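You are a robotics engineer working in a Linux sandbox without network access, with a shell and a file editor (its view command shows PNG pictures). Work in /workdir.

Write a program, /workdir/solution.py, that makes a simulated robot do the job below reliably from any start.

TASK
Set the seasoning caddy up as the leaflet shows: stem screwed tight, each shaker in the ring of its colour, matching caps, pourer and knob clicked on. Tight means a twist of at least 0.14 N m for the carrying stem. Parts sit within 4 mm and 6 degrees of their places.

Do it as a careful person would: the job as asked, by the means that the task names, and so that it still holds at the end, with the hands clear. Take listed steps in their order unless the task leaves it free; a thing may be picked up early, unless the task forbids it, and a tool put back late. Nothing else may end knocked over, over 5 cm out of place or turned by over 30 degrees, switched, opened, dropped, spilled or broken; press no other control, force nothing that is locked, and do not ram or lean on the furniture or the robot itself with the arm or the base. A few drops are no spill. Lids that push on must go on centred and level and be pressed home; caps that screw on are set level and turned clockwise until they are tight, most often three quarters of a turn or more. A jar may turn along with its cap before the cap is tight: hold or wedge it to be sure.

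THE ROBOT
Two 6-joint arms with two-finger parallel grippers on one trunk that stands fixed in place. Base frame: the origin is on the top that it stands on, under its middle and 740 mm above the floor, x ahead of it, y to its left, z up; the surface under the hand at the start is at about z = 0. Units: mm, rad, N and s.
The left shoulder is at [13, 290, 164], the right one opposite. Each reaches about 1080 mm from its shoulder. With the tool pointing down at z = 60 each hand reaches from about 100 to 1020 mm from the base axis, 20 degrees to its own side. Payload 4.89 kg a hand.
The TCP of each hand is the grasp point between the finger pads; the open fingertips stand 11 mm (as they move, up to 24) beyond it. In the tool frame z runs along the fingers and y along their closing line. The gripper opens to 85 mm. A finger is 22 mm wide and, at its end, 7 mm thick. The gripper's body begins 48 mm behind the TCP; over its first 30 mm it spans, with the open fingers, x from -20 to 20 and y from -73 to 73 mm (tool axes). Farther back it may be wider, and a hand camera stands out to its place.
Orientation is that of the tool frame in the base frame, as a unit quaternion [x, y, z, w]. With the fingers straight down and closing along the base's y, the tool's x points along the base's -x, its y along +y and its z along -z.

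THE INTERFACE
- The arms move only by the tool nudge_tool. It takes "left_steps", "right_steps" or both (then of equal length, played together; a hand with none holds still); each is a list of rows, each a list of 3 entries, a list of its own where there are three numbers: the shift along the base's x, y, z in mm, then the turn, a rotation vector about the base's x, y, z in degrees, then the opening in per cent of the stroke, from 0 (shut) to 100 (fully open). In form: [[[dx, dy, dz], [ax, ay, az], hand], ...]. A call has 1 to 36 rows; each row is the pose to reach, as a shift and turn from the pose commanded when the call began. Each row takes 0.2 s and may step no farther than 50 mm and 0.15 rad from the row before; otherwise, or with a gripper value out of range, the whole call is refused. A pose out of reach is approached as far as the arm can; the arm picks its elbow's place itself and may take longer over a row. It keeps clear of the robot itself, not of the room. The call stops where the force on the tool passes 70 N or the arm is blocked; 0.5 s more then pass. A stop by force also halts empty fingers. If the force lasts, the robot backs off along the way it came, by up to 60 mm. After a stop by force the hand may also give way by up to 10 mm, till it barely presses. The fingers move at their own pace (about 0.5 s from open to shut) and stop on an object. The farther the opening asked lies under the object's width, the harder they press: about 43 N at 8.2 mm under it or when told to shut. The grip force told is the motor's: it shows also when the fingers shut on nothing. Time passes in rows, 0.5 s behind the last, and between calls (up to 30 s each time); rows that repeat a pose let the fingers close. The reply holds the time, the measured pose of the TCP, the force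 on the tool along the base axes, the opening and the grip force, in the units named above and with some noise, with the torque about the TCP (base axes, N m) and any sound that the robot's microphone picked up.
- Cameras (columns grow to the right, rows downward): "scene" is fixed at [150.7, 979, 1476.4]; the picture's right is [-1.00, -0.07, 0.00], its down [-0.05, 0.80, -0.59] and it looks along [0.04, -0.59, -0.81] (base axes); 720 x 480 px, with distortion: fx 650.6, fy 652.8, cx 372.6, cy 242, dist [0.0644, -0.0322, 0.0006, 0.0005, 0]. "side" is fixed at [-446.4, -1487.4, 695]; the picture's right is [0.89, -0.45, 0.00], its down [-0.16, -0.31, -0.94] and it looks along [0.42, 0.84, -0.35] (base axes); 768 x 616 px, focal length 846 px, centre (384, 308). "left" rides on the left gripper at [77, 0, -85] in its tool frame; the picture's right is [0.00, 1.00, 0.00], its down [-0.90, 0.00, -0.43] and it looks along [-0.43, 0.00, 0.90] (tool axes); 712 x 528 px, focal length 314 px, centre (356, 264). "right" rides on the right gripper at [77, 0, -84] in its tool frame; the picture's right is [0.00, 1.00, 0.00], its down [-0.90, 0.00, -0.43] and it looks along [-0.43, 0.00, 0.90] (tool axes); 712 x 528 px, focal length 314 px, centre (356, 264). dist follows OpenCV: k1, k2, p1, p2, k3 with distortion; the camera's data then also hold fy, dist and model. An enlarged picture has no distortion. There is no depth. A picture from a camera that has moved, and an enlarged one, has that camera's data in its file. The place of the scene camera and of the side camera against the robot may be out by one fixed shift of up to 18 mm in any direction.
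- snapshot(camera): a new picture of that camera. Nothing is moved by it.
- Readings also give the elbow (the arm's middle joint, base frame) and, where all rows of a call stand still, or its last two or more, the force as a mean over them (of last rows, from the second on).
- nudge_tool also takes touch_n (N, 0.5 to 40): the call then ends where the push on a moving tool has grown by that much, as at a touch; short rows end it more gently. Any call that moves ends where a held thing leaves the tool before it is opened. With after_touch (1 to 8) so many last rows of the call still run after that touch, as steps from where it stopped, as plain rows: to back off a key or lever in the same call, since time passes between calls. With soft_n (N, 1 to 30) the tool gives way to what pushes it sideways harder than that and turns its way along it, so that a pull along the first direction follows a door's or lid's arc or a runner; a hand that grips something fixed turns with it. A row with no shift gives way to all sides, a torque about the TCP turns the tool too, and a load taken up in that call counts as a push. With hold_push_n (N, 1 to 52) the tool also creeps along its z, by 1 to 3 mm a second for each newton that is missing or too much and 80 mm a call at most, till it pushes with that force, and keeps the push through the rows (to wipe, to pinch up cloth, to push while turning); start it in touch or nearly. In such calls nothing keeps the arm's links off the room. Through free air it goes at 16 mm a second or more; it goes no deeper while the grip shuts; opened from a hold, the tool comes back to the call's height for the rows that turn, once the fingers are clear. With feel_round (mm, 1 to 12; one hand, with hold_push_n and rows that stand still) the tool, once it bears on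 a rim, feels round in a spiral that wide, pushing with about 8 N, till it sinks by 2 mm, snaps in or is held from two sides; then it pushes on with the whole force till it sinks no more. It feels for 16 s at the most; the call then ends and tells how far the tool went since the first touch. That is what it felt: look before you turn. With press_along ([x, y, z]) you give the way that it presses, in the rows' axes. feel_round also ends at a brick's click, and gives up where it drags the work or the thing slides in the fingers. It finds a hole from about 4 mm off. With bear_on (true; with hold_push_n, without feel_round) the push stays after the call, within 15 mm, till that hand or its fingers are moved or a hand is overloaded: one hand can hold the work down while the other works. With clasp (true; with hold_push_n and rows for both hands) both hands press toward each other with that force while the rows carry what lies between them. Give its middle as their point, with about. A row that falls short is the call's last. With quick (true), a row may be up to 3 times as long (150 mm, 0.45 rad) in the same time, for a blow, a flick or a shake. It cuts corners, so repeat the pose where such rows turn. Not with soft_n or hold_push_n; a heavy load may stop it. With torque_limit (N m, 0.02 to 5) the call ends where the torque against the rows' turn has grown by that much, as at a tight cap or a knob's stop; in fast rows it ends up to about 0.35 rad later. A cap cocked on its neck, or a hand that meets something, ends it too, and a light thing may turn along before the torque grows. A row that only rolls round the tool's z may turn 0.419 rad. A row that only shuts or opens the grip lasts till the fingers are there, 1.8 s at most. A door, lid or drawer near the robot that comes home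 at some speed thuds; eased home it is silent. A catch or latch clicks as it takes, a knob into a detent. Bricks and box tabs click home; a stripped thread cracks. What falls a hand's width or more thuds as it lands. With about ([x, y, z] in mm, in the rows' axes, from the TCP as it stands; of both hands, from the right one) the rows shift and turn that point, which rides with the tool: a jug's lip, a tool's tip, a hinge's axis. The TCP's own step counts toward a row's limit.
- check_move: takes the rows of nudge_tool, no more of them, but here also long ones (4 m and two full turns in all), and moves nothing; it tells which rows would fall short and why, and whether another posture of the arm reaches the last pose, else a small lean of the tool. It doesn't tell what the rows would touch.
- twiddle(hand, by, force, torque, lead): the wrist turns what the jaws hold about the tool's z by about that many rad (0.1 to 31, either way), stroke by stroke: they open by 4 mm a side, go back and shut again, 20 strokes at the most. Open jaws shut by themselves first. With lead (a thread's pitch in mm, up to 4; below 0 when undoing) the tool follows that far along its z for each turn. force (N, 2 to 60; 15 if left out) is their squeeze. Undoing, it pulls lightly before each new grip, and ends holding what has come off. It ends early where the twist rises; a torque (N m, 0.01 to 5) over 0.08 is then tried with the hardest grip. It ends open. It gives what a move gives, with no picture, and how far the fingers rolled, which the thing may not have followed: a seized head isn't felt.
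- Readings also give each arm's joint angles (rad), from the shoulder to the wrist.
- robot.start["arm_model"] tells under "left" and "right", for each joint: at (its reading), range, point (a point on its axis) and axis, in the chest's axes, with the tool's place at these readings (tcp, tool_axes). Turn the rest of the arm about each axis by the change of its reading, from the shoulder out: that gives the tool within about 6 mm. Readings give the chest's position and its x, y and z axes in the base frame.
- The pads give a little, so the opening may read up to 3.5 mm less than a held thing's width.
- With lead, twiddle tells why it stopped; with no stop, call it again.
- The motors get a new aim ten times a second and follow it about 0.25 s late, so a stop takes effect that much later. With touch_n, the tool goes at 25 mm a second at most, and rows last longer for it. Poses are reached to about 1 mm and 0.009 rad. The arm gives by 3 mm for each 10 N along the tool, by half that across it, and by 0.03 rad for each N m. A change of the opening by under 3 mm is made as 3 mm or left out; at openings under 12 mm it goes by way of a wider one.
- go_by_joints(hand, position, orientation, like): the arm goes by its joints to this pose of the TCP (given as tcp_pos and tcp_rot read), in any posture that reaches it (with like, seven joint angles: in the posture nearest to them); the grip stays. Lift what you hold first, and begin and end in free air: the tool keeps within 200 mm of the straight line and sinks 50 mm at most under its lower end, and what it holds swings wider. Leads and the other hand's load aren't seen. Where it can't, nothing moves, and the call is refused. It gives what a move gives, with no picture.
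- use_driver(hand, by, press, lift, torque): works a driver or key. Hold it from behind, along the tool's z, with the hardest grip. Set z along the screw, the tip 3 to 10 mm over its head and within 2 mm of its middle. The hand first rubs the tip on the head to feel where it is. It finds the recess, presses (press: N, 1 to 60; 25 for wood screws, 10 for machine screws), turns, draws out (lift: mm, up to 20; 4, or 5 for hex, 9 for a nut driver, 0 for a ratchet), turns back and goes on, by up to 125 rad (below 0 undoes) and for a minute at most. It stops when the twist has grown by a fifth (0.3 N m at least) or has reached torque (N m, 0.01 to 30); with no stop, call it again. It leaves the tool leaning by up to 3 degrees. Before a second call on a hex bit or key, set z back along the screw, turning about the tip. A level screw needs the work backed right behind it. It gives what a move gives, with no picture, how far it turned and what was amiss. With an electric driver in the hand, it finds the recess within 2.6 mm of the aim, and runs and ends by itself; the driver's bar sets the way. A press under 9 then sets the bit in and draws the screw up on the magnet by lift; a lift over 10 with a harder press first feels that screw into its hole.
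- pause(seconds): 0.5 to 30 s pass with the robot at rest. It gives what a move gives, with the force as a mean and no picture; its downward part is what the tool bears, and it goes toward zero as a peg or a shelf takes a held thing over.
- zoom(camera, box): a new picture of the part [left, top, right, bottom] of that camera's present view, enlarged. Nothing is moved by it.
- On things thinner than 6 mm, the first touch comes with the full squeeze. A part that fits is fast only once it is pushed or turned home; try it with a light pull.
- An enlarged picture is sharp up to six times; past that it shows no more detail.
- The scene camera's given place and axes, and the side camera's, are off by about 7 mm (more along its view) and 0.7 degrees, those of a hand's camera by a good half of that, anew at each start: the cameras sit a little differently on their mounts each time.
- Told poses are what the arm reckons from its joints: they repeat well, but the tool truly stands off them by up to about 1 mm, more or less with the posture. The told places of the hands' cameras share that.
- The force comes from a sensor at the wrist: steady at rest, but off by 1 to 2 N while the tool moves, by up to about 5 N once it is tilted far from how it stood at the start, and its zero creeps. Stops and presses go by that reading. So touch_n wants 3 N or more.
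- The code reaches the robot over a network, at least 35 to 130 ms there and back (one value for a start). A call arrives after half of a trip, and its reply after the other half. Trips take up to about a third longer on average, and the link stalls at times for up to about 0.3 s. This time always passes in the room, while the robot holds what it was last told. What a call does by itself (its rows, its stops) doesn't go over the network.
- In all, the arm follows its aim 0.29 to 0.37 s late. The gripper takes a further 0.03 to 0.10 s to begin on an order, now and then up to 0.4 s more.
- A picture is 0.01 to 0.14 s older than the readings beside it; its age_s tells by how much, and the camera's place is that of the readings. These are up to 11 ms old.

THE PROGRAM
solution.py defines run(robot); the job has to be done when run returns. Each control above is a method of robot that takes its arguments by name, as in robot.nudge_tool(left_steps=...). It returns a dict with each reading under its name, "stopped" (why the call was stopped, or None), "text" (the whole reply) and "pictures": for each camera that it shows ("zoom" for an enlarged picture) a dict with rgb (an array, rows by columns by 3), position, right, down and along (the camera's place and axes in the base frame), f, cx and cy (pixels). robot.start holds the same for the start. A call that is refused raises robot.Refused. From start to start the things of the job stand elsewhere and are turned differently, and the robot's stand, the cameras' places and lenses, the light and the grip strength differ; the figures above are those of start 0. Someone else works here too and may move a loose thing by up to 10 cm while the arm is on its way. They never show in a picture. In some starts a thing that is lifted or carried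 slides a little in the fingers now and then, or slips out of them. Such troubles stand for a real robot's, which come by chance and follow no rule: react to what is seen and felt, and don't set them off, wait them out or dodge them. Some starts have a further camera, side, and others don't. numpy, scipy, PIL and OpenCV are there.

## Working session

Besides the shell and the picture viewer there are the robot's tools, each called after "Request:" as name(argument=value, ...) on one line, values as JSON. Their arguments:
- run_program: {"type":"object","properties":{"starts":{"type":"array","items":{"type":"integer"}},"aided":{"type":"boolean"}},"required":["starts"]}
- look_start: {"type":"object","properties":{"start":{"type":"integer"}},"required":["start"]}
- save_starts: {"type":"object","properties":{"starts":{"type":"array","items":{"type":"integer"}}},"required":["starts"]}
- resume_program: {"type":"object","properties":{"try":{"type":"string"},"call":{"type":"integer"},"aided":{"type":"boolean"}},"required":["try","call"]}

Start 0 reads:
time: 0.0
left_tcp_pos: [552.3, 97.9, 253.1]
left_tcp_rot: [0.0, 1.0, 0.0, 0.001]
left_force: [0.0, 0.0, 0.0]
left_moment: [0.0, 0.0, 0.0]
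left_width: 85.1
left_gripper_force: 0.0
left_joint angles: [0.349, 0.213, 0.0, 1.574, 1.789, 1.571, 0.349]
left_elbow: [142.1, 383.1, 579.1]
right_tcp_pos: [544.3, -332.5, 339.5]
right_tcp_rot: [-0.001, 1.0, 0.0, 0.0]
right_force: [0.0, 0.0, 0.0]
right_moment: [0.0, 0.0, 0.0]
right_width: 85.1
right_gripper_force: 0.0
right_joint angles: [-0.098, -0.044, 0.0, 1.634, 1.588, 1.571, -0.098]
right_elbow: [41.8, -410.9, 588.9]
chest position: [0.0, -0.0, 163.9]
chest axes: [[1.0, 0.0004, 0.0], [-0.0004, 1.0, 0.0], [0.0, 0.0, 1.0]]
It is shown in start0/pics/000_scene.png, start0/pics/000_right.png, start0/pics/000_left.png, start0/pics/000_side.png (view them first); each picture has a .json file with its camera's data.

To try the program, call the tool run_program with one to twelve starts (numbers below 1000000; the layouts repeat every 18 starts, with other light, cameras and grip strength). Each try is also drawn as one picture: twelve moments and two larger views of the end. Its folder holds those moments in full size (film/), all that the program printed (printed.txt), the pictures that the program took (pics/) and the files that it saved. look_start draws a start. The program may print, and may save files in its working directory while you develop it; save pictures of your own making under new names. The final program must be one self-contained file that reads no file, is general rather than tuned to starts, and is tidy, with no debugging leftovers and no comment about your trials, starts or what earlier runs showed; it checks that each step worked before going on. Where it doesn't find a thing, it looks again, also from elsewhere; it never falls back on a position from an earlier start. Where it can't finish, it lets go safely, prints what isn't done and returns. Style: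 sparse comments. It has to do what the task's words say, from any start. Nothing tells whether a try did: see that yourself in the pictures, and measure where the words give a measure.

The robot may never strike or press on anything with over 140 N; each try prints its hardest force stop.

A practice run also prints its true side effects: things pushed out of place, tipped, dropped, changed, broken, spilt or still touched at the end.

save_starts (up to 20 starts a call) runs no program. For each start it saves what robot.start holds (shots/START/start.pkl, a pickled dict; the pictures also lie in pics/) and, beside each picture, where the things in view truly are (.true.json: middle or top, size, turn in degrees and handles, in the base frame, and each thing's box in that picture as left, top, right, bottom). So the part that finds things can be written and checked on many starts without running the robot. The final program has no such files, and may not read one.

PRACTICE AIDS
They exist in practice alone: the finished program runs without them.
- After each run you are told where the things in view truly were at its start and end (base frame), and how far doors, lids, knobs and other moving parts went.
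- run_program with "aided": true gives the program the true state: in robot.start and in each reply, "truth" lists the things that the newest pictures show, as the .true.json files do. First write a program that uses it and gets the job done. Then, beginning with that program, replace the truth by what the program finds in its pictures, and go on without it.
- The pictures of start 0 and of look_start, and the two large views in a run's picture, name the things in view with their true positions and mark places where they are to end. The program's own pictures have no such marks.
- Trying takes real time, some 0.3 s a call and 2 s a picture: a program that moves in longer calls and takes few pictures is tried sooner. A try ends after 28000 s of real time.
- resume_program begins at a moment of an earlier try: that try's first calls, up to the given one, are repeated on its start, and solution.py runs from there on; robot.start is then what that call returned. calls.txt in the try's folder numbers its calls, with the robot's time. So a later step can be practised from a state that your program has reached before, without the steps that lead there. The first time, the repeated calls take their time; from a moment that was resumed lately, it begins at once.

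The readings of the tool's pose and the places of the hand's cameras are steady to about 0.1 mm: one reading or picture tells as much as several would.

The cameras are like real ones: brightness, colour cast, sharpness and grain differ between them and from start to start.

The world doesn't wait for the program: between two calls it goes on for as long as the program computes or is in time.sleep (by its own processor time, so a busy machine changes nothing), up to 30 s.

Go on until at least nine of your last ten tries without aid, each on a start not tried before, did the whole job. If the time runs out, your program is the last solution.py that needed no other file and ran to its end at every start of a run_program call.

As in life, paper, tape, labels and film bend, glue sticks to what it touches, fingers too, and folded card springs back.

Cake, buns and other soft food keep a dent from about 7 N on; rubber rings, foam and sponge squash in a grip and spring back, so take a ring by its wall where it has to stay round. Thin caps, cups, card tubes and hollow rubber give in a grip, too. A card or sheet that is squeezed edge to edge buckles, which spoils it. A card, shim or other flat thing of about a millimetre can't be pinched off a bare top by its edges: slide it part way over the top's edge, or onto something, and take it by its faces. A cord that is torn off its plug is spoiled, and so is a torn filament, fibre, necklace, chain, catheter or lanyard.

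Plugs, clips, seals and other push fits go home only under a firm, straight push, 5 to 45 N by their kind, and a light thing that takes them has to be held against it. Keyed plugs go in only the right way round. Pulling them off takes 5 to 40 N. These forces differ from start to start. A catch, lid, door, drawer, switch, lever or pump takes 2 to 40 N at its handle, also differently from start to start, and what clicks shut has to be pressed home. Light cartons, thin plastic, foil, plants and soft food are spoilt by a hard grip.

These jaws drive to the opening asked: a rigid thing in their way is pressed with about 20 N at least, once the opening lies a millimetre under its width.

```bash
cd /workdir; ls -laR . | head -50; cat start0/pics/*.json; nproc; free -g; python3 -c "import numpy, scipy, cv2, PIL; print(numpy.__version__, scipy.__version__, cv2.__version__, PIL.__version__)"; python3 --version
```

```text
.:
total 16
drwxr-xr-x  4 agent agent 4096 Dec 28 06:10 .
drwxr-xr-x 22 root  root  4096 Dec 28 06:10 ..
drwxr-xr-x  2 agent agent 4096 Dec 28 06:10 pics
drwxr-xr-x  3 agent agent 4096 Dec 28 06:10 start0

./pics:
total 8
drwxr-xr-x 2 agent agent 4096 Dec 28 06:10 .
drwxr-xr-x 4 agent agent 4096 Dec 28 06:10 ..

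./start0:
total 12
drwxr-xr-x 3 agent agent 4096 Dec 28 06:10 .
drwxr-xr-x 4 agent agent 4096 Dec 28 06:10 ..
drwxr-xr-x 2 agent agent 4096 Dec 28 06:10 pics

./start0/pics:
total 2124
drwxr-xr-x 2 agent agent   4096 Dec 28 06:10 .
drwxr-xr-x 3 agent agent   4096 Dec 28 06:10 ..
-rw-r--r-- 1 agent agent    191 Jan  1  1970 000_left.json
-rw-r--r-- 1 agent agent 415431 Jan  1  1970 000_left.png
-rw-r--r-- 1 agent agent    194 Jan  1  1970 000_right.json
-rw-r--r-- 1 agent agent 528302 Jan  1  1970 000_right.png
-rw-r--r-- 1 agent agent    273 Jan  1  1970 000_scene.json
-rw-r--r-- 1 agent agent 548594 Jan  1  1970 000_scene.png
-rw-r--r-- 1 agent agent    197 Jan  1  1970 000_side.json
-rw-r--r-- 1 agent agent 653191 Jan  1  1970 000_side.png
{"position": [475.1, 98.1, 337.4], "right": [-0.0002, 1.0, -0.0012], "down": [0.9019, 0.0007, 0.4321], "along": [0.4321, -0.001, -0.9019], "f": 314.4, "cx": 356.0, "cy": 264.0, "age_s": 0.11}{"position": [466.8, -333.8, 423.5], "right": [-0.0022, 1.0, -0.0004], "down": [0.9023, 0.0022, 0.4311], "along": [0.4311, 0.0005, -0.9023], "f": 314.4, "cx": 356.0, "cy": 264.0, "age_s": 0.124}{"position": [150.7, 979.0, 1476.4], "right": [-0.9978, -0.067, 0.0], "down": [-0.054, 0.8043, -0.5917], "along": [0.0397, -0.5904, -0.8062], "f": 650.6, "cx": 372.6, "cy": 242.0, "fy": 652.8, "dist": [0.0644, -0.0322, 0.0006, 0.0005, 0], "model": "radial", "age_s": 0.108}{"position": [-446.4, -1487.4, 695.0], "right": [0.8949, -0.4463, 0.0], "down": [-0.1556, -0.312, -0.9372], "along": [0.4183, 0.8387, -0.3487], "f": 846.2, "cx": 384.0, "cy": 308.0, "age_s": 0.114}2
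               total        used        free      shared  buff/cache   available
Mem:               3           0           3           0           0           3
Swap:              0           0           0
2.3.5 1.16.1 4.12.0 12.3.0
Python 3.13.15
```

View /workdir/start0/pics/000_scene.png

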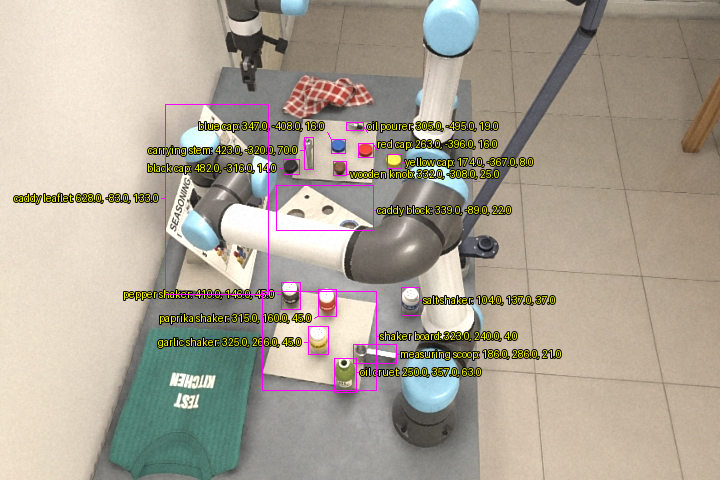

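View /workdir/start0/pics/000_right.png

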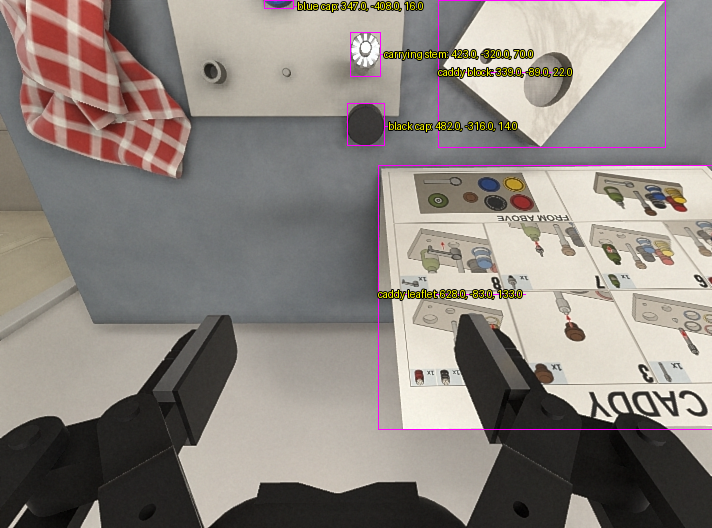

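View /workdir/start0/pics/000_left.png

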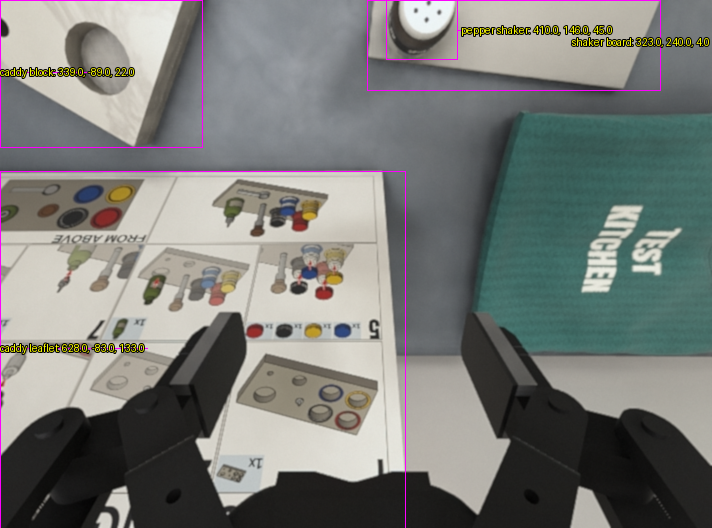

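View /workdir/start0/pics/000_side.png

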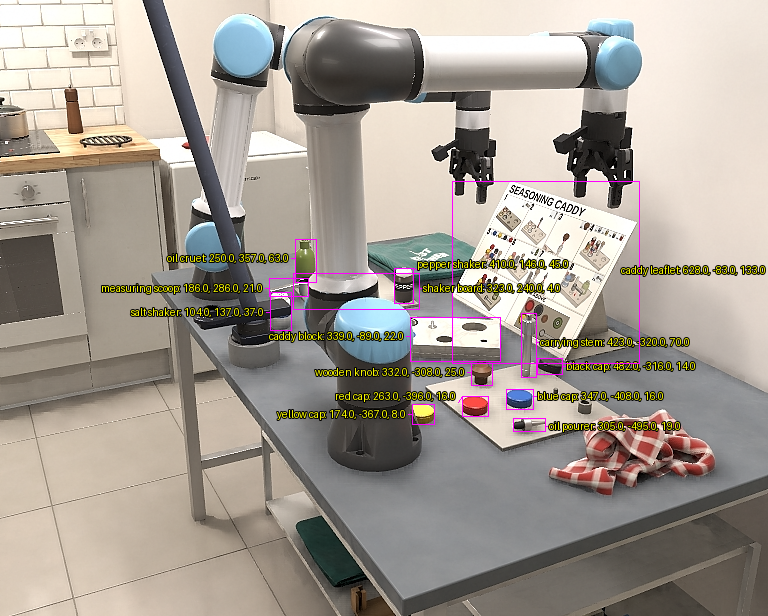

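Request:
save_starts(starts=[0,1,2,3,4,5,6,7,8,9,10,11,12,13,14,15,16,17])

```text
shots/0: start.pkl, pics/000_scene.true.json, pics/000_right.true.json, pics/000_left.true.json, pics/000_side.true.json
shots/1: start.pkl, pics/000_scene.true.json, pics/000_right.true.json, pics/000_left.true.json, pics/000_side.true.json
shots/2: start.pkl, pics/000_scene.true.json, pics/000_right.true.json, pics/000_left.true.json, pics/000_side.true.json
shots/3: start.pkl, pics/000_scene.true.json, pics/000_right.true.json, pics/000_left.true.json, pics/000_side.true.json
shots/4: start.pkl, pics/000_scene.true.json, pics/000_right.true.json, pics/000_left.true.json, pics/000_side.true.json
shots/5: start.pkl, pics/000_scene.true.json, pics/000_right.true.json, pics/000_left.true.json, pics/000_side.true.json
shots/6: start.pkl, pics/000_scene.true.json, pics/000_right.true.json, pics/000_left.true.json, pics/000_side.true.json
shots/7: start.pkl, pics/000_scene.true.json, pics/000_right.true.json, pics/000_left.true.json, pics/000_side.true.json
shots/8: start.pkl, pics/000_scene.true.json, pics/000_right.true.json, pics/000_left.true.json, pics/000_side.true.json
shots/9: start.pkl, pics/000_scene.true.json, pics/000_right.true.json, pics/000_left.true.json, pics/000_side.true.json
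shots/10: start.pkl, pics/000_scene.true.json, pics/000_right.true.json, pics/000_left.true.json, pics/000_side.true.json
shots/11: start.pkl, pics/000_scene.true.json, pics/000_right.true.json, pics/000_left.true.json, pics/000_side.true.json
shots/12: start.pkl, pics/000_scene.true.json, pics/000_right.true.json, pics/000_left.true.json, pics/000_side.true.json
shots/13: start.pkl, pics/000_scene.true.json, pics/000_right.true.json, pics/000_left.true.json, pics/000_side.true.json
shots/14: start.pkl, pics/000_scene.true.json, pics/000_right.true.json, pics/000_left.true.json, pics/000_side.true.json
shots/15: start.pkl, pics/000_scene.true.json, pics/000_right.true.json, pics/000_left.true.json, pics/000_side.true.json
shots/16: start.pkl, pics/000_scene.true.json, pics/000_right.true.json, pics/000_left.true.json, pics/000_side.true.json
shots/17: start.pkl, pics/000_scene.true.json, pics/000_right.true.json, pics/000_left.true.json, pics/000_side.true.json
```

```bash
cd /workdir; ls -R shots/0; cat shots/0/pics/000_scene.true.json; python3 -c "
import pickle
d=pickle.load(open('shots/0/start.pkl','rb'))
for k,v in d.items():
    if k=='pictures':
        for c,p in v.items(): print(c,{a:(b.shape if hasattr(b,'shape') else b) for a,b in p.items()})
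    else: print(k, repr(v))
"
```

```text
shots/0:
pics
start.pkl

shots/0/pics:
000_left.json
000_left.png
000_left.true.json
000_right.json
000_right.png
000_right.true.json
000_scene.json
000_scene.png
000_scene.true.json
000_side.json
000_side.png
000_side.true.json
{"time_s": 0.0, "things": [{"name": "caddy block", "centre": [339.0, -89.0, 22.0], "size": [300.0, 150.0, 44.0], "yaw": -33.0, "tilt": 0, "foot_top_z": [0.0, 44.0], "box": [276, 185, 373, 230]}, {"name": "paprika shaker", "centre": [315.0, 160.0, 45.0], "size": [44.0, 44.0, 74.0], "yaw": -96.0, "tilt": 0, "foot_top_z": [8.0, 82.0], "box": [318, 289, 336, 316]}, {"name": "pepper shaker", "centre": [410.0, 146.0, 45.0], "size": [44.0, 44.0, 74.0], "yaw": -123.0, "tilt": 0, "foot_top_z": [8.0, 82.0], "box": [281, 282, 300, 309]}, {"name": "garlic shaker", "centre": [325.0, 266.0, 45.0], "size": [44.0, 44.0, 74.0], "yaw": 120.0, "tilt": 0, "foot_top_z": [8.0, 82.0], "box": [308, 326, 328, 354]}, {"name": "salt shaker", "centre": [104.0, 137.0, 37.0], "size": [44.0, 44.0, 74.0], "yaw": -82.0, "tilt": 0, "foot_top_z": [0.0, 74.0], "box": [401, 287, 419, 315]}, {"name": "oil cruet", "centre": [250.0, 357.0, 63.0], "size": [50.0, 50.0, 110.0], "yaw": 169.0, "tilt": 0, "foot_top_z": [8.0, 118.0], "box": [334, 358, 356, 392]}, {"name": "measuring scoop", "centre": [186.0, 286.0, 21.0], "size": [102.0, 32.0, 32.0], "yaw": 177.0, "tilt": 7, "foot_top_z": [-1.0, 44.0], "box": [353, 344, 396, 363]}, {"name": "red cap", "centre": [263.0, -396.0, 16.0], "size": [44.0, 44.0, 16.0], "yaw": -54.0, "tilt": 0, "foot_top_z": [8.0, 24.0], "box": [358, 143, 373, 157]}, {"name": "black cap", "centre": [482.0, -316.0, 14.0], "size": [44.0, 44.0, 16.0], "yaw": -138.0, "tilt": 16, "foot_top_z": [-2.0, 30.0], "box": [283, 159, 299,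 174]}, {"name": "yellow cap", "centre": [174.0, -367.0, 8.0], "size": [44.0, 44.0, 16.0], "yaw": 173.0, "tilt": 0, "foot_top_z": [0.0, 16.0], "box": [387, 154, 401, 168]}, {"name": "blue cap", "centre": [347.0, -408.0, 16.0], "size": [44.0, 44.0, 16.0], "yaw": 76.0, "tilt": 0, "foot_top_z": [8.0, 24.0], "box": [331, 139, 345, 153]}, {"name": "oil pourer", "centre": [305.0, -495.0, 19.0], "size": [21.0, 21.0, 54.0], "yaw": 93.0, "tilt": 90, "foot_top_z": [8.0, 29.0], "box": [346, 122, 363, 130]}, {"name": "carrying stem", "centre": [423.0, -320.0, 70.0], "size": [25.0, 25.0, 124.0], "yaw": -90.0, "tilt": 0, "foot_top_z": [8.0, 132.0], "box": [304, 137, 313, 169]}, {"name": "wooden knob", "centre": [332.0, -308.0, 25.0], "size": [38.0, 38.0, 34.0], "yaw": -25.0, "tilt": 0, "foot_top_z": [8.0, 42.0], "box": [333, 161, 346, 175]}, {"name": "caddy leaflet", "centre": [628.0, -83.0, 133.0], "size": [420.0, 193.0, 265.0], "yaw": -89.0, "tilt": 0, "foot_top_z": [0.0, 265.0], "box": [165, 104, 268, 294]}, {"name": "shaker board", "centre": [323.0, 240.0, 4.0], "size": [240.0, 240.0, 8.0], "yaw": -96.0, "tilt": 0, "foot_top_z": [0.0, 8.0], "box": [262, 291, 376, 390]}]}stopped None
text 'time: 0.0\nleft_tcp_pos: [552.3, 97.9, 253.1]\nleft_tcp_rot: [0.0, 1.0, 0.0, 0.001]\nleft_force: [0.0, 0.0, 0.0]\nleft_moment: [0.0, 0.0, 0.0]\nleft_width: 85.1\nleft_gripper_force: 0.0\nleft_joint angles: [0.349, 0.213, 0.0, 1.574, 1.789, 1.571, 0.349]\nleft_elbow: [142.1, 383.1, 579.1]\nright_tcp_pos: [544.3, -332.5, 339.5]\nright_tcp_rot: [-0.001, 1.0, 0.0, 0.0]\nright_force: [0.0, 0.0, 0.0]\nright_moment: [0.0, 0.0, 0.0]\nright_width: 85.1\nright_gripper_force: 0.0\nright_joint angles: [-0.098, -0.044, 0.0, 1.634, 1.588, 1.571, -0.098]\nright_elbow: [41.8, -410.9, 588.9]\nchest position: [0.0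, -0.0, 163.9]\nchest axes: [[1.0, 0.0004, 0.0], [-0.0004, 1.0, 0.0], [0.0, 0.0, 1.0]]'
time 0.0
left_tcp_pos [552.3, 97.9, 253.1]
left_tcp_rot [0.0, 1.0, 0.0, 0.001]
left_force [0.0, 0.0, 0.0]
left_moment [0.0, 0.0, 0.0]
left_width 85.1
left_gripper_force 0.0
left_joint angles [0.349, 0.213, 0.0, 1.574, 1.789, 1.571, 0.349]
left_elbow [142.1, 383.1, 579.1]
right_tcp_pos [544.3, -332.5, 339.5]
right_tcp_rot [-0.001, 1.0, 0.0, 0.0]
right_force [0.0, 0.0, 0.0]
right_moment [0.0, 0.0, 0.0]
right_width 85.1
right_gripper_force 0.0
right_joint angles [-0.098, -0.044, 0.0, 1.634, 1.588, 1.571, -0.098]
right_elbow [41.8, -410.9, 588.9]
chest position [0.0, -0.0, 163.9]
chest axes [[1.0, 0.0004, 0.0], [-0.0004, 1.0, 0.0], [0.0, 0.0, 1.0]]
scene {'position': (3,), 'right': (3,), 'down': (3,), 'along': (3,), 'f': 650.6, 'cx': 372.6, 'cy': 242.0, 'fy': 652.8, 'dist': (5,), 'model': 'radial', 'age_s': 0.108, 'rgb': (480, 720, 3)}
right {'position': (3,), 'right': (3,), 'down': (3,), 'along': (3,), 'f': 314.4, 'cx': 356.0, 'cy': 264.0, 'age_s': 0.124, 'rgb': (528, 712, 3)}
left {'position': (3,), 'right': (3,), 'down': (3,), 'along': (3,), 'f': 314.4, 'cx': 356.0, 'cy': 264.0, 'age_s': 0.11, 'rgb': (528, 712, 3)}
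side {'position': (3,), 'right': (3,), 'down': (3,), 'along': (3,), 'f': 846.2, 'cx': 384.0, 'cy': 308.0, 'age_s': 0.114, 'rgb': (616, 768, 3)}
arm_model {'left': {'at': [0.34941, 0.21276, 0.0, 1.57464, 1.78861, 1.57045, 0.34924], 'range': [[-2.96706, 2.96706], [-1.65806, 1.95477], [0.0, 0.0], [0.03491, 2.86234], [-1.15192, 4.76475], [-2.96706, 2.96706], [-3.05433, 3.05433]], 'point': [[60.0, 420.0, 0.0], [12.8, 290.3, 0.0], [12.8, 290.3, 0.0], [141.9, 382.7, 415.5], [501.6, 251.6, 331.2], [458.1, 132.3, 331.2], [552.2, 98.0, 231.3]], 'axis': [[0.0, 0.0, -1.0], [0.3424, 0.9396, 0.0], [0.0, 0.0, 0.0], [0.3424, 0.9396, 0.0], [-0.3424, -0.9396, 0.0], [0.9396, -0.3424, 0.0012], [-0.001, 0.0007, 1.0]], 'slides': [False, False, False, False, False, False, False], 'tcp': [552.3, 97.9, 89.3], 'tool_axes': [[-1.0, 0.0002, -0.001], [0.0002, 1.0, -0.0007], [0.001, -0.0007, -1.0]]}, 'right': {'at': [-0.09721, -0.04398, 0.0, 1.63293, 1.58912, 1.57097, -0.09861], 'range': [[-2.96706, 2.96706], [-1.65806, 1.95477], [0.0, 0.0], [0.03491, 2.86234], [-1.15192, 4.76475], [-2.96706, 2.96706], [-3.05433, 3.05433]], 'point': [[60.0, -420.0, 0.0], [73.4, -282.7, 0.0], [73.4, -282.7, 0.0], [42.1, -411.2, 424.6], [432.1, -449.3, 417.5], [444.5, -322.9, 417.5], [544.0, -332.6, 317.5]], 'axis': [[0.0, 0.0, 1.0], [0.0971, 0.9953, 0.0], [0.0, 0.0, 0.0], [0.0971, 0.9953, 0.0], [-0.0971, -0.9953, 0.0], [-0.9953, 0.0971, -0.0002], [0.0002, -0.0001, -1.0]], 'slides': [False, False, False, False, False, False, False], 'tcp': [544.0, -332.6, 175.5], 'tool_axes': [[-1.0, -0.0013, -0.0002], [-0.0013, 1.0, -0.0001], [0.0002, -0.0001, -1.0]]}}
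```

```bash
cd /workdir; mkdir -p tmp; python3 -c "
import pickle, numpy as np
from PIL import Image
for g in range(3):
    ims=[]
    for s in range(g*6,g*6+6):
        d=pickle.load(open(f'shots/{s}/start.pkl','rb'))
        print(s, list(d['pictures']), d['pictures']['scene']['rgb'].shape, d['pictures']['scene']['position'], d['left_tcp_pos'], d['right_tcp_pos'], d['left_tcp_rot'], d['right_tcp_rot'])
        ims.append(d['pictures']['scene']['rgb'])
    W=Image.new('RGB',(720*2,480*3))
    for i,im in enumerate(ims): W.paste(Image.fromarray(im),((i%2)*720,(i//2)*480))
    W.save(f'tmp/sc{g}.png')
"
```

```text
0 ['scene', 'right', 'left', 'side'] (480, 720, 3) [ 150.7  979.  1476.4] [552.3, 97.9, 253.1] [544.3, -332.5, 339.5] [0.0, 1.0, 0.0, 0.001] [-0.001, 1.0, 0.0, 0.0]
1 ['scene', 'right', 'left', 'side'] (480, 720, 3) [ 369.7 1031.9 1486.8] [542.8, 142.0, 276.2] [549.6, -383.2, 248.9] [0.0, 1.0, 0.0, 0.0] [-0.001, 1.0, -0.002, 0.001]
2 ['scene', 'right', 'left', 'side'] (480, 720, 3) [194.3 819.4 610.3] [632.7, 338.7, 263.1] [529.2, -185.9, 257.8] [0.0, 1.0, 0.0, 0.001] [0.0, 1.0, 0.0, 0.0]
3 ['scene', 'right', 'left', 'side'] (480, 720, 3) [ 377.4 -918.7 1102.5] [597.9, 356.1, 352.7] [653.2, -280.9, 272.1] [0.0, 1.0, 0.0, 0.0] [-0.001, 1.0, 0.0, 0.0]
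4 ['scene', 'right', 'left', 'side'] (480, 720, 3) [ 12.7 835.9 639.4] [551.8, 353.6, 248.2] [553.7, -95.0, 275.8] [-0.001, 1.0, 0.0, -0.001] [0.0, 1.0, 0.0, 0.002]
5 ['scene', 'right', 'left', 'side'] (480, 720, 3) [ 178.3 -826.3 1102.7] [530.5, 182.9, 336.1] [513.1, -282.0, 271.7] [0.0, 1.0, 0.0, 0.0] [0.0, 1.0, 0.0, -0.001]
6 ['scene', 'right', 'left', 'side'] (480, 720, 3) [ 340.  -791.6  642. ] [618.8, 287.2, 285.5] [564.8, -279.4, 293.3] [0.001, 1.0, 0.0, -0.001] [0.0, 1.0, 0.0, 0.0]
7 ['scene', 'right', 'left', 'side'] (480, 720, 3) [377.8 680.2 881.4] [665.1, 256.5, 283.7] [515.7, -220.6, 312.0] [0.0, 1.0, 0.0, 0.0] [-0.001, 1.0, -0.001, -0.001]
8 ['scene', 'right', 'left', 'side'] (480, 720, 3) [ 414.2 1027.3 1146.2] [593.4, 429.4, 284.8] [534.6, -169.4, 341.9] [0.0, 1.0, 0.0, 0.0] [0.0, 1.0, 0.0, 0.0]
9 ['scene', 'right', 'left', 'side'] (480, 720, 3) [-178.2 -975.1 1465.1] [656.9, 367.5, 294.0] [583.1, -198.7, 305.9] [0.0, 1.0, 0.0, 0.0] [-0.001, 1.0, 0.0, 0.0]
10 ['scene', 'right', 'left', 'side'] (480, 720, 3) [-399.3 -812.7 1501.3] [611.1, 179.0, 294.5] [521.9, -370.4, 269.4] [0.0, 1.0, 0.0, 0.0] [-0.001, 1.0, 0.0, 0.0]
11 ['scene', 'right', 'left', 'side'] (480, 720, 3) [308.5 822.5 700.4] [531.0, 181.2, 343.2] [653.5, -282.3, 272.1] [0.0, 1.0, 0.0, 0.0] [0.0, 1.0, 0.0, 0.0]
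12 ['scene', 'right', 'left', 'side'] (480, 720, 3) [  45.6 -812.7  693.9] [625.0, 168.0, 258.6] [545.7, -254.0, 272.3] [0.0, 1.0, 0.0, 0.0] [0.0, 1.0, 0.0, 0.0]
13 ['scene', 'right', 'left', 'side'] (480, 720, 3) [ 10.7 760.9 720. ] [539.4, 154.6, 335.6] [566.7, -260.3, 270.1] [0.0, 1.0, 0.0, 0.0] [0.0, 1.0, 0.0, 0.0]
14 ['scene', 'right', 'left', 'side'] (480, 720, 3) [-507.7 -763.6 1458.9] [511.9, 229.3, 338.0] [539.4, -154.1, 286.2] [0.0, 1.0, 0.0, 0.001] [0.0, 1.0, 0.0, 0.0]
15 ['scene', 'right', 'left', 'side'] (480, 720, 3) [  61.   965.  1509.8] [551.9, 100.0, 287.9] [508.7, -236.5, 336.8] [0.0, 1.0, 0.0, 0.0] [0.0, 1.0, 0.0, 0.0]
16 ['scene', 'right', 'left', 'side'] (480, 720, 3) [ 242.3  754.5 1236.2] [544.7, 136.2, 338.5] [501.3, -251.8, 353.6] [0.0, 1.0, 0.0, 0.001] [0.0, 1.0, 0.0, 0.0]
17 ['scene', 'right', 'left', 'side'] (480, 720, 3) [ 206.  -742.7  754. ] [655.8, 373.2, 282.4] [529.1, -186.1, 338.4] [0.0, 1.0, 0.0, 0.0] [0.0, 1.0, 0.001, 0.0]
```

View /workdir/tmp/sc0.png

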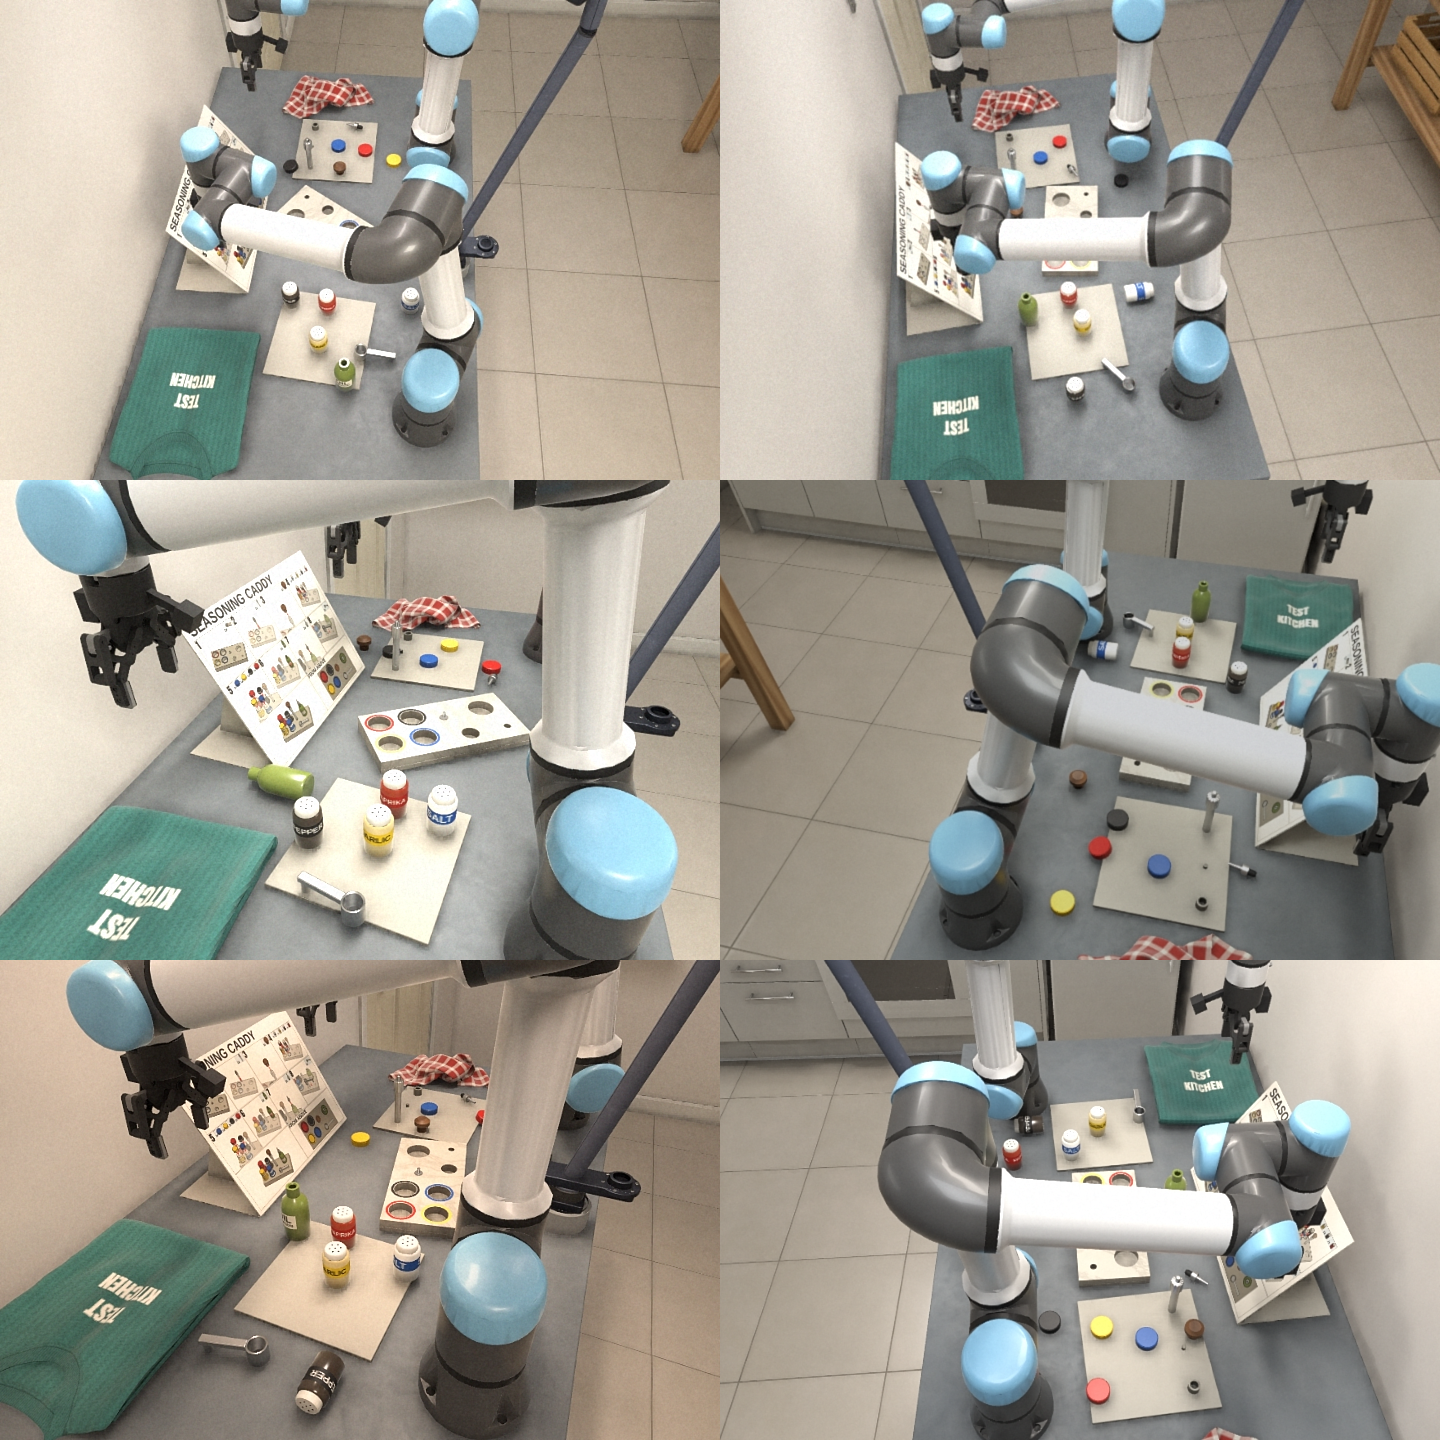

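View /workdir/tmp/sc1.png

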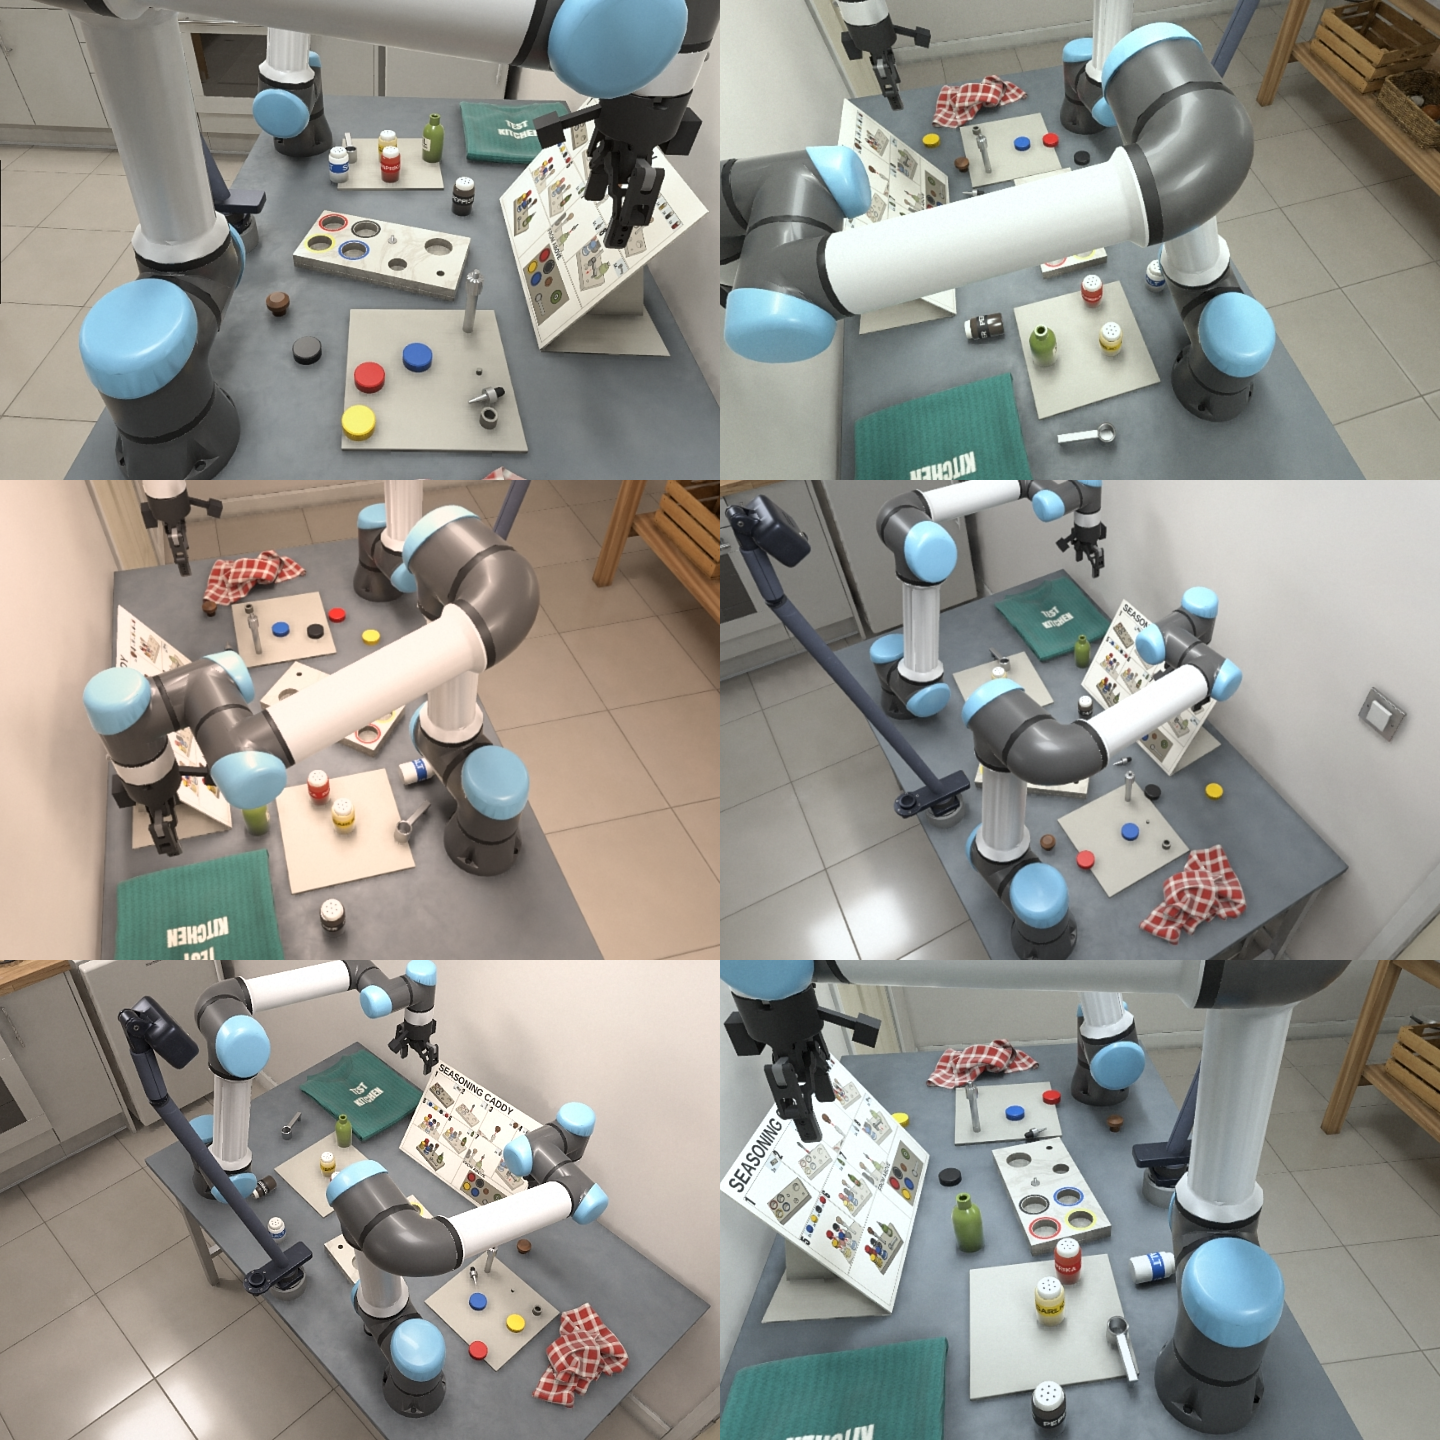

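View /workdir/tmp/sc2.png

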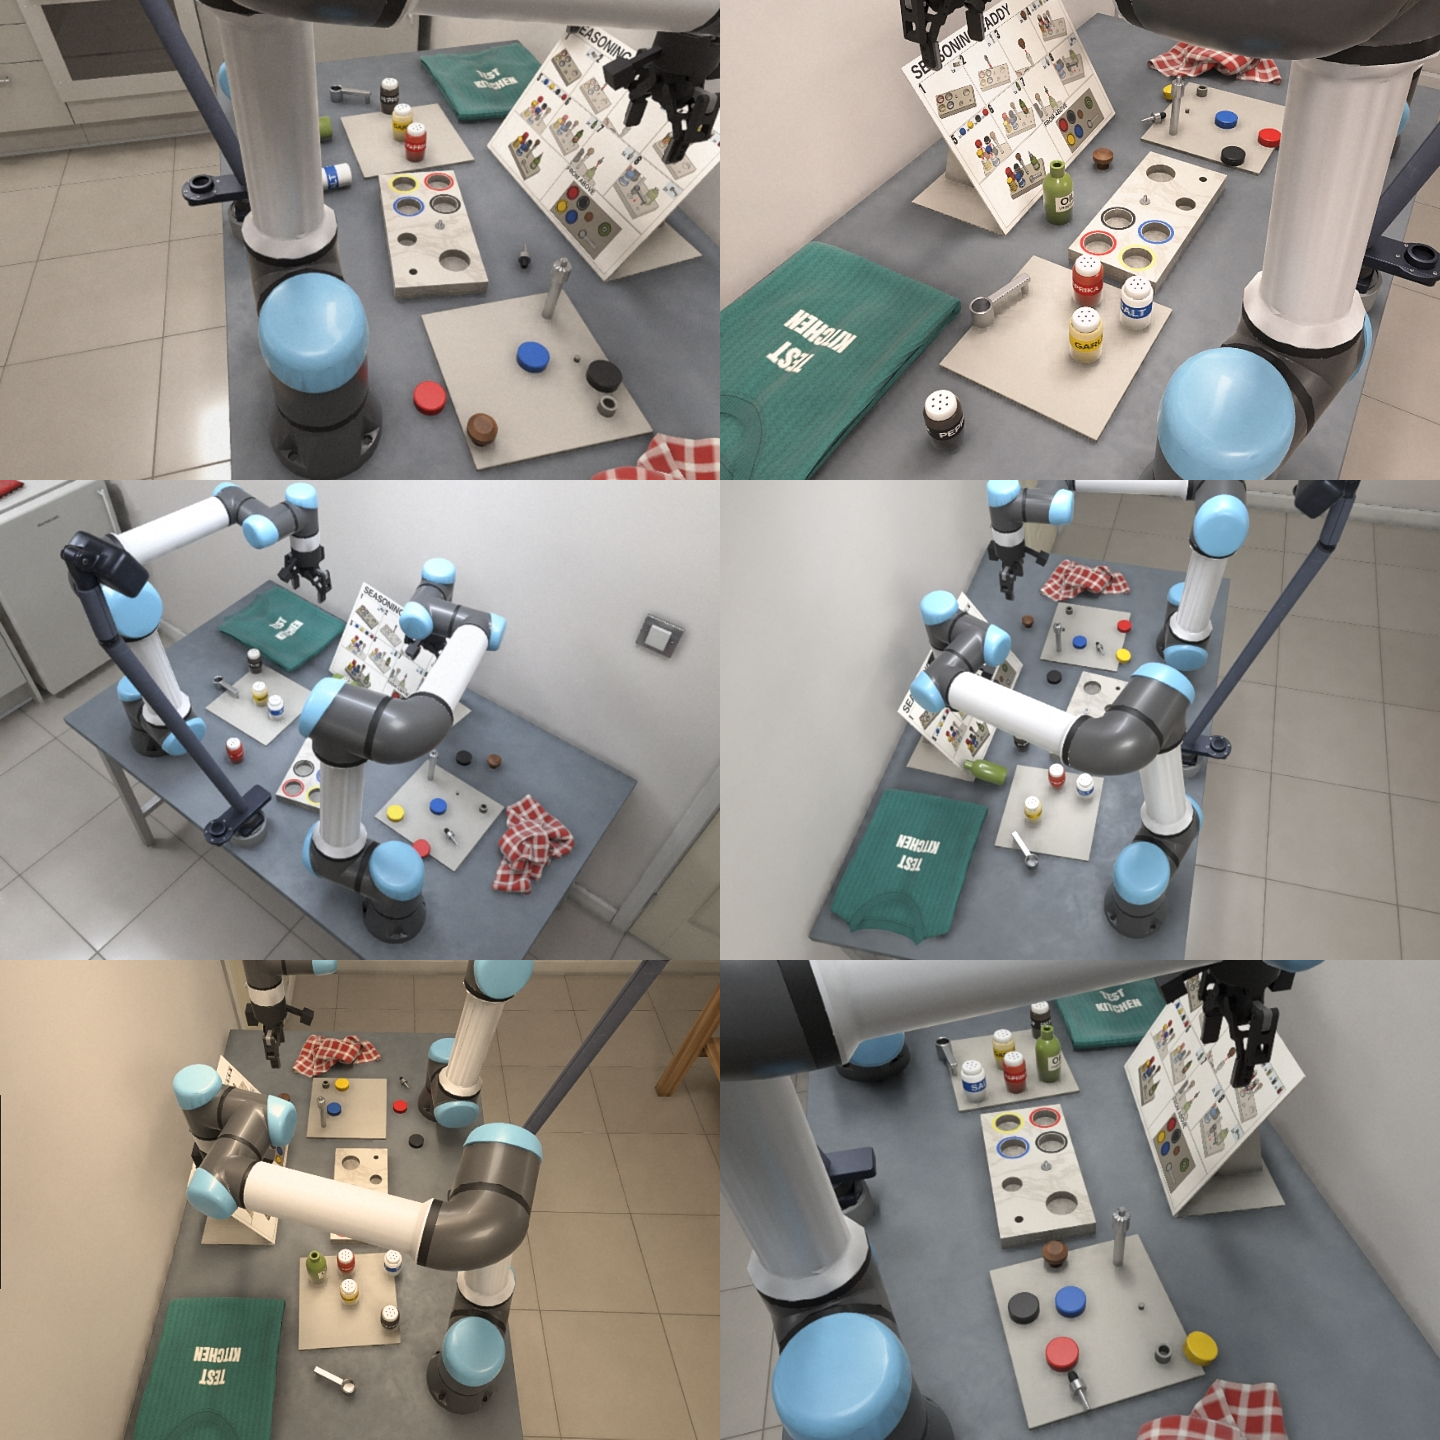

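```bash
cd /workdir; cat > tmp/truth.py <<'E'
import json,glob
def truth(s):
    T={}
    for f in sorted(glob.glob(f'/workdir/shots/{s}/pics/*.true.json')):
        for t in json.load(open(f))['things']:
            T[t['name']]=t
    return T
if __name__=='__main__':
  for s in range(18):
    T=truth(s)
    print('==',s)
    print('; '.join(f"{n} {[int(x) for x in t['centre']]} y{int(t['yaw'])} t{t['tilt']}"+(f" sz{[int(x) for x in t['size']]}" if s<3 or n in('caddy block','caddy leaflet') else '') for n,t in sorted(T.items())))
E
python3 tmp/truth.py
```

```text
== 0
black cap [482, -316, 14] y-138 t16 sz[44, 44, 16]; blue cap [347, -408, 16] y76 t0 sz[44, 44, 16]; caddy block [339, -89, 22] y-33 t0 sz[300, 150, 44]; caddy leaflet [628, -83, 133] y-89 t0 sz[420, 193, 265]; carrying stem [423, -320, 70] y-90 t0 sz[25, 25, 124]; garlic shaker [325, 266, 45] y120 t0 sz[44, 44, 74]; measuring scoop [186, 286, 21] y177 t7 sz[102, 32, 32]; oil cruet [250, 357, 63] y169 t0 sz[50, 50, 110]; oil pourer [305, -495, 19] y93 t90 sz[21, 21, 54]; paprika shaker [315, 160, 45] y-96 t0 sz[44, 44, 74]; pepper shaker [410, 146, 45] y-123 t0 sz[44, 44, 74]; red cap [263, -396, 16] y-54 t0 sz[44, 44, 16]; salt shaker [104, 137, 37] y-82 t0 sz[44, 44, 74]; shaker board [323, 240, 4] y-96 t0 sz[240, 240, 8]; wooden knob [332, -308, 25] y-25 t0 sz[38, 38, 34]; yellow cap [174, -367, 8] y173 t0 sz[44, 44, 16]
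== 1
black cap [110, -259, 8] y-163 t0 sz[44, 44, 16]; blue cap [340, -382, 16] y94 t0 sz[44, 44, 16]; caddy block [282, -93, 22] y-98 t0 sz[300, 150, 44]; caddy leaflet [647, -45, 133] y-88 t0 sz[420, 193, 265]; cap board [353, -400, 13] y-90 t0 sz[250, 240, 26]; carrying stem [423, -320, 70] y-90 t0 sz[25, 25, 124]; garlic shaker [293, 224, 45] y-6 t0 sz[44, 44, 74]; measuring scoop [227, 367, 20] y-52 t5 sz[102, 32, 32]; oil cruet [423, 172, 63] y32 t0 sz[50, 50, 110]; oil pourer [249, -311, 19] y-55 t90 sz[21, 21, 54]; paprika shaker [316, 139, 45] y-89 t0 sz[44, 44, 74]; pepper shaker [333, 395, 37] y-72 t0 sz[44, 44, 74]; red cap [274, -441, 16] y8 t0 sz[44, 44, 16]; salt shaker [133, 142, 22] y92 t90 sz[44, 44, 74]; wooden knob [429, -180, 17] y-19 t0 sz[38, 38, 34]; yellow cap [551, -352, 8] y148 t0 sz[44, 44, 16]
== 2Traceback (most recent call last):
  File "/workdir/tmp/truth.py", line 12, in <module>
    print('; '.join(f"{n} {[int(x) for x in t['centre']]} y{int(t['yaw'])} t{t['tilt']}"+(f" sz{[int(x) for x in t['size']]}" if s<3 or n in('caddy block','caddy leaflet') else '') for n,t in sorted(T.items())))
          ~~~~~~~~~^^^^^^^^^^^^^^^^^^^^^^^^^^^^^^^^^^^^^^^^^^^^^^^^^^^^^^^^^^^^^^^^^^^^^^^^^^^^^^^^^^^^^^^^^^^^^^^^^^^^^^^^^^^^^^^^^^^^^^^^^^^^^^^^^^^^^^^^^^^^^^^^^^^^^^^^^^^^^^^^^^^^^^^^^^^^^^^^^^^^^^^^^^^^^^^
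  File "/workdir/tmp/truth.py", line 12, in <genexpr>
    print('; '.join(f"{n} {[int(x) for x in t['centre']]} y{int(t['yaw'])} t{t['tilt']}"+(f" sz{[int(x) for x in t['size']]}" if s<3 or n in('caddy block','caddy leaflet') else '') for n,t in sorted(T.items())))
                                                                ~^^^^^^^
KeyError: 'yaw'
```

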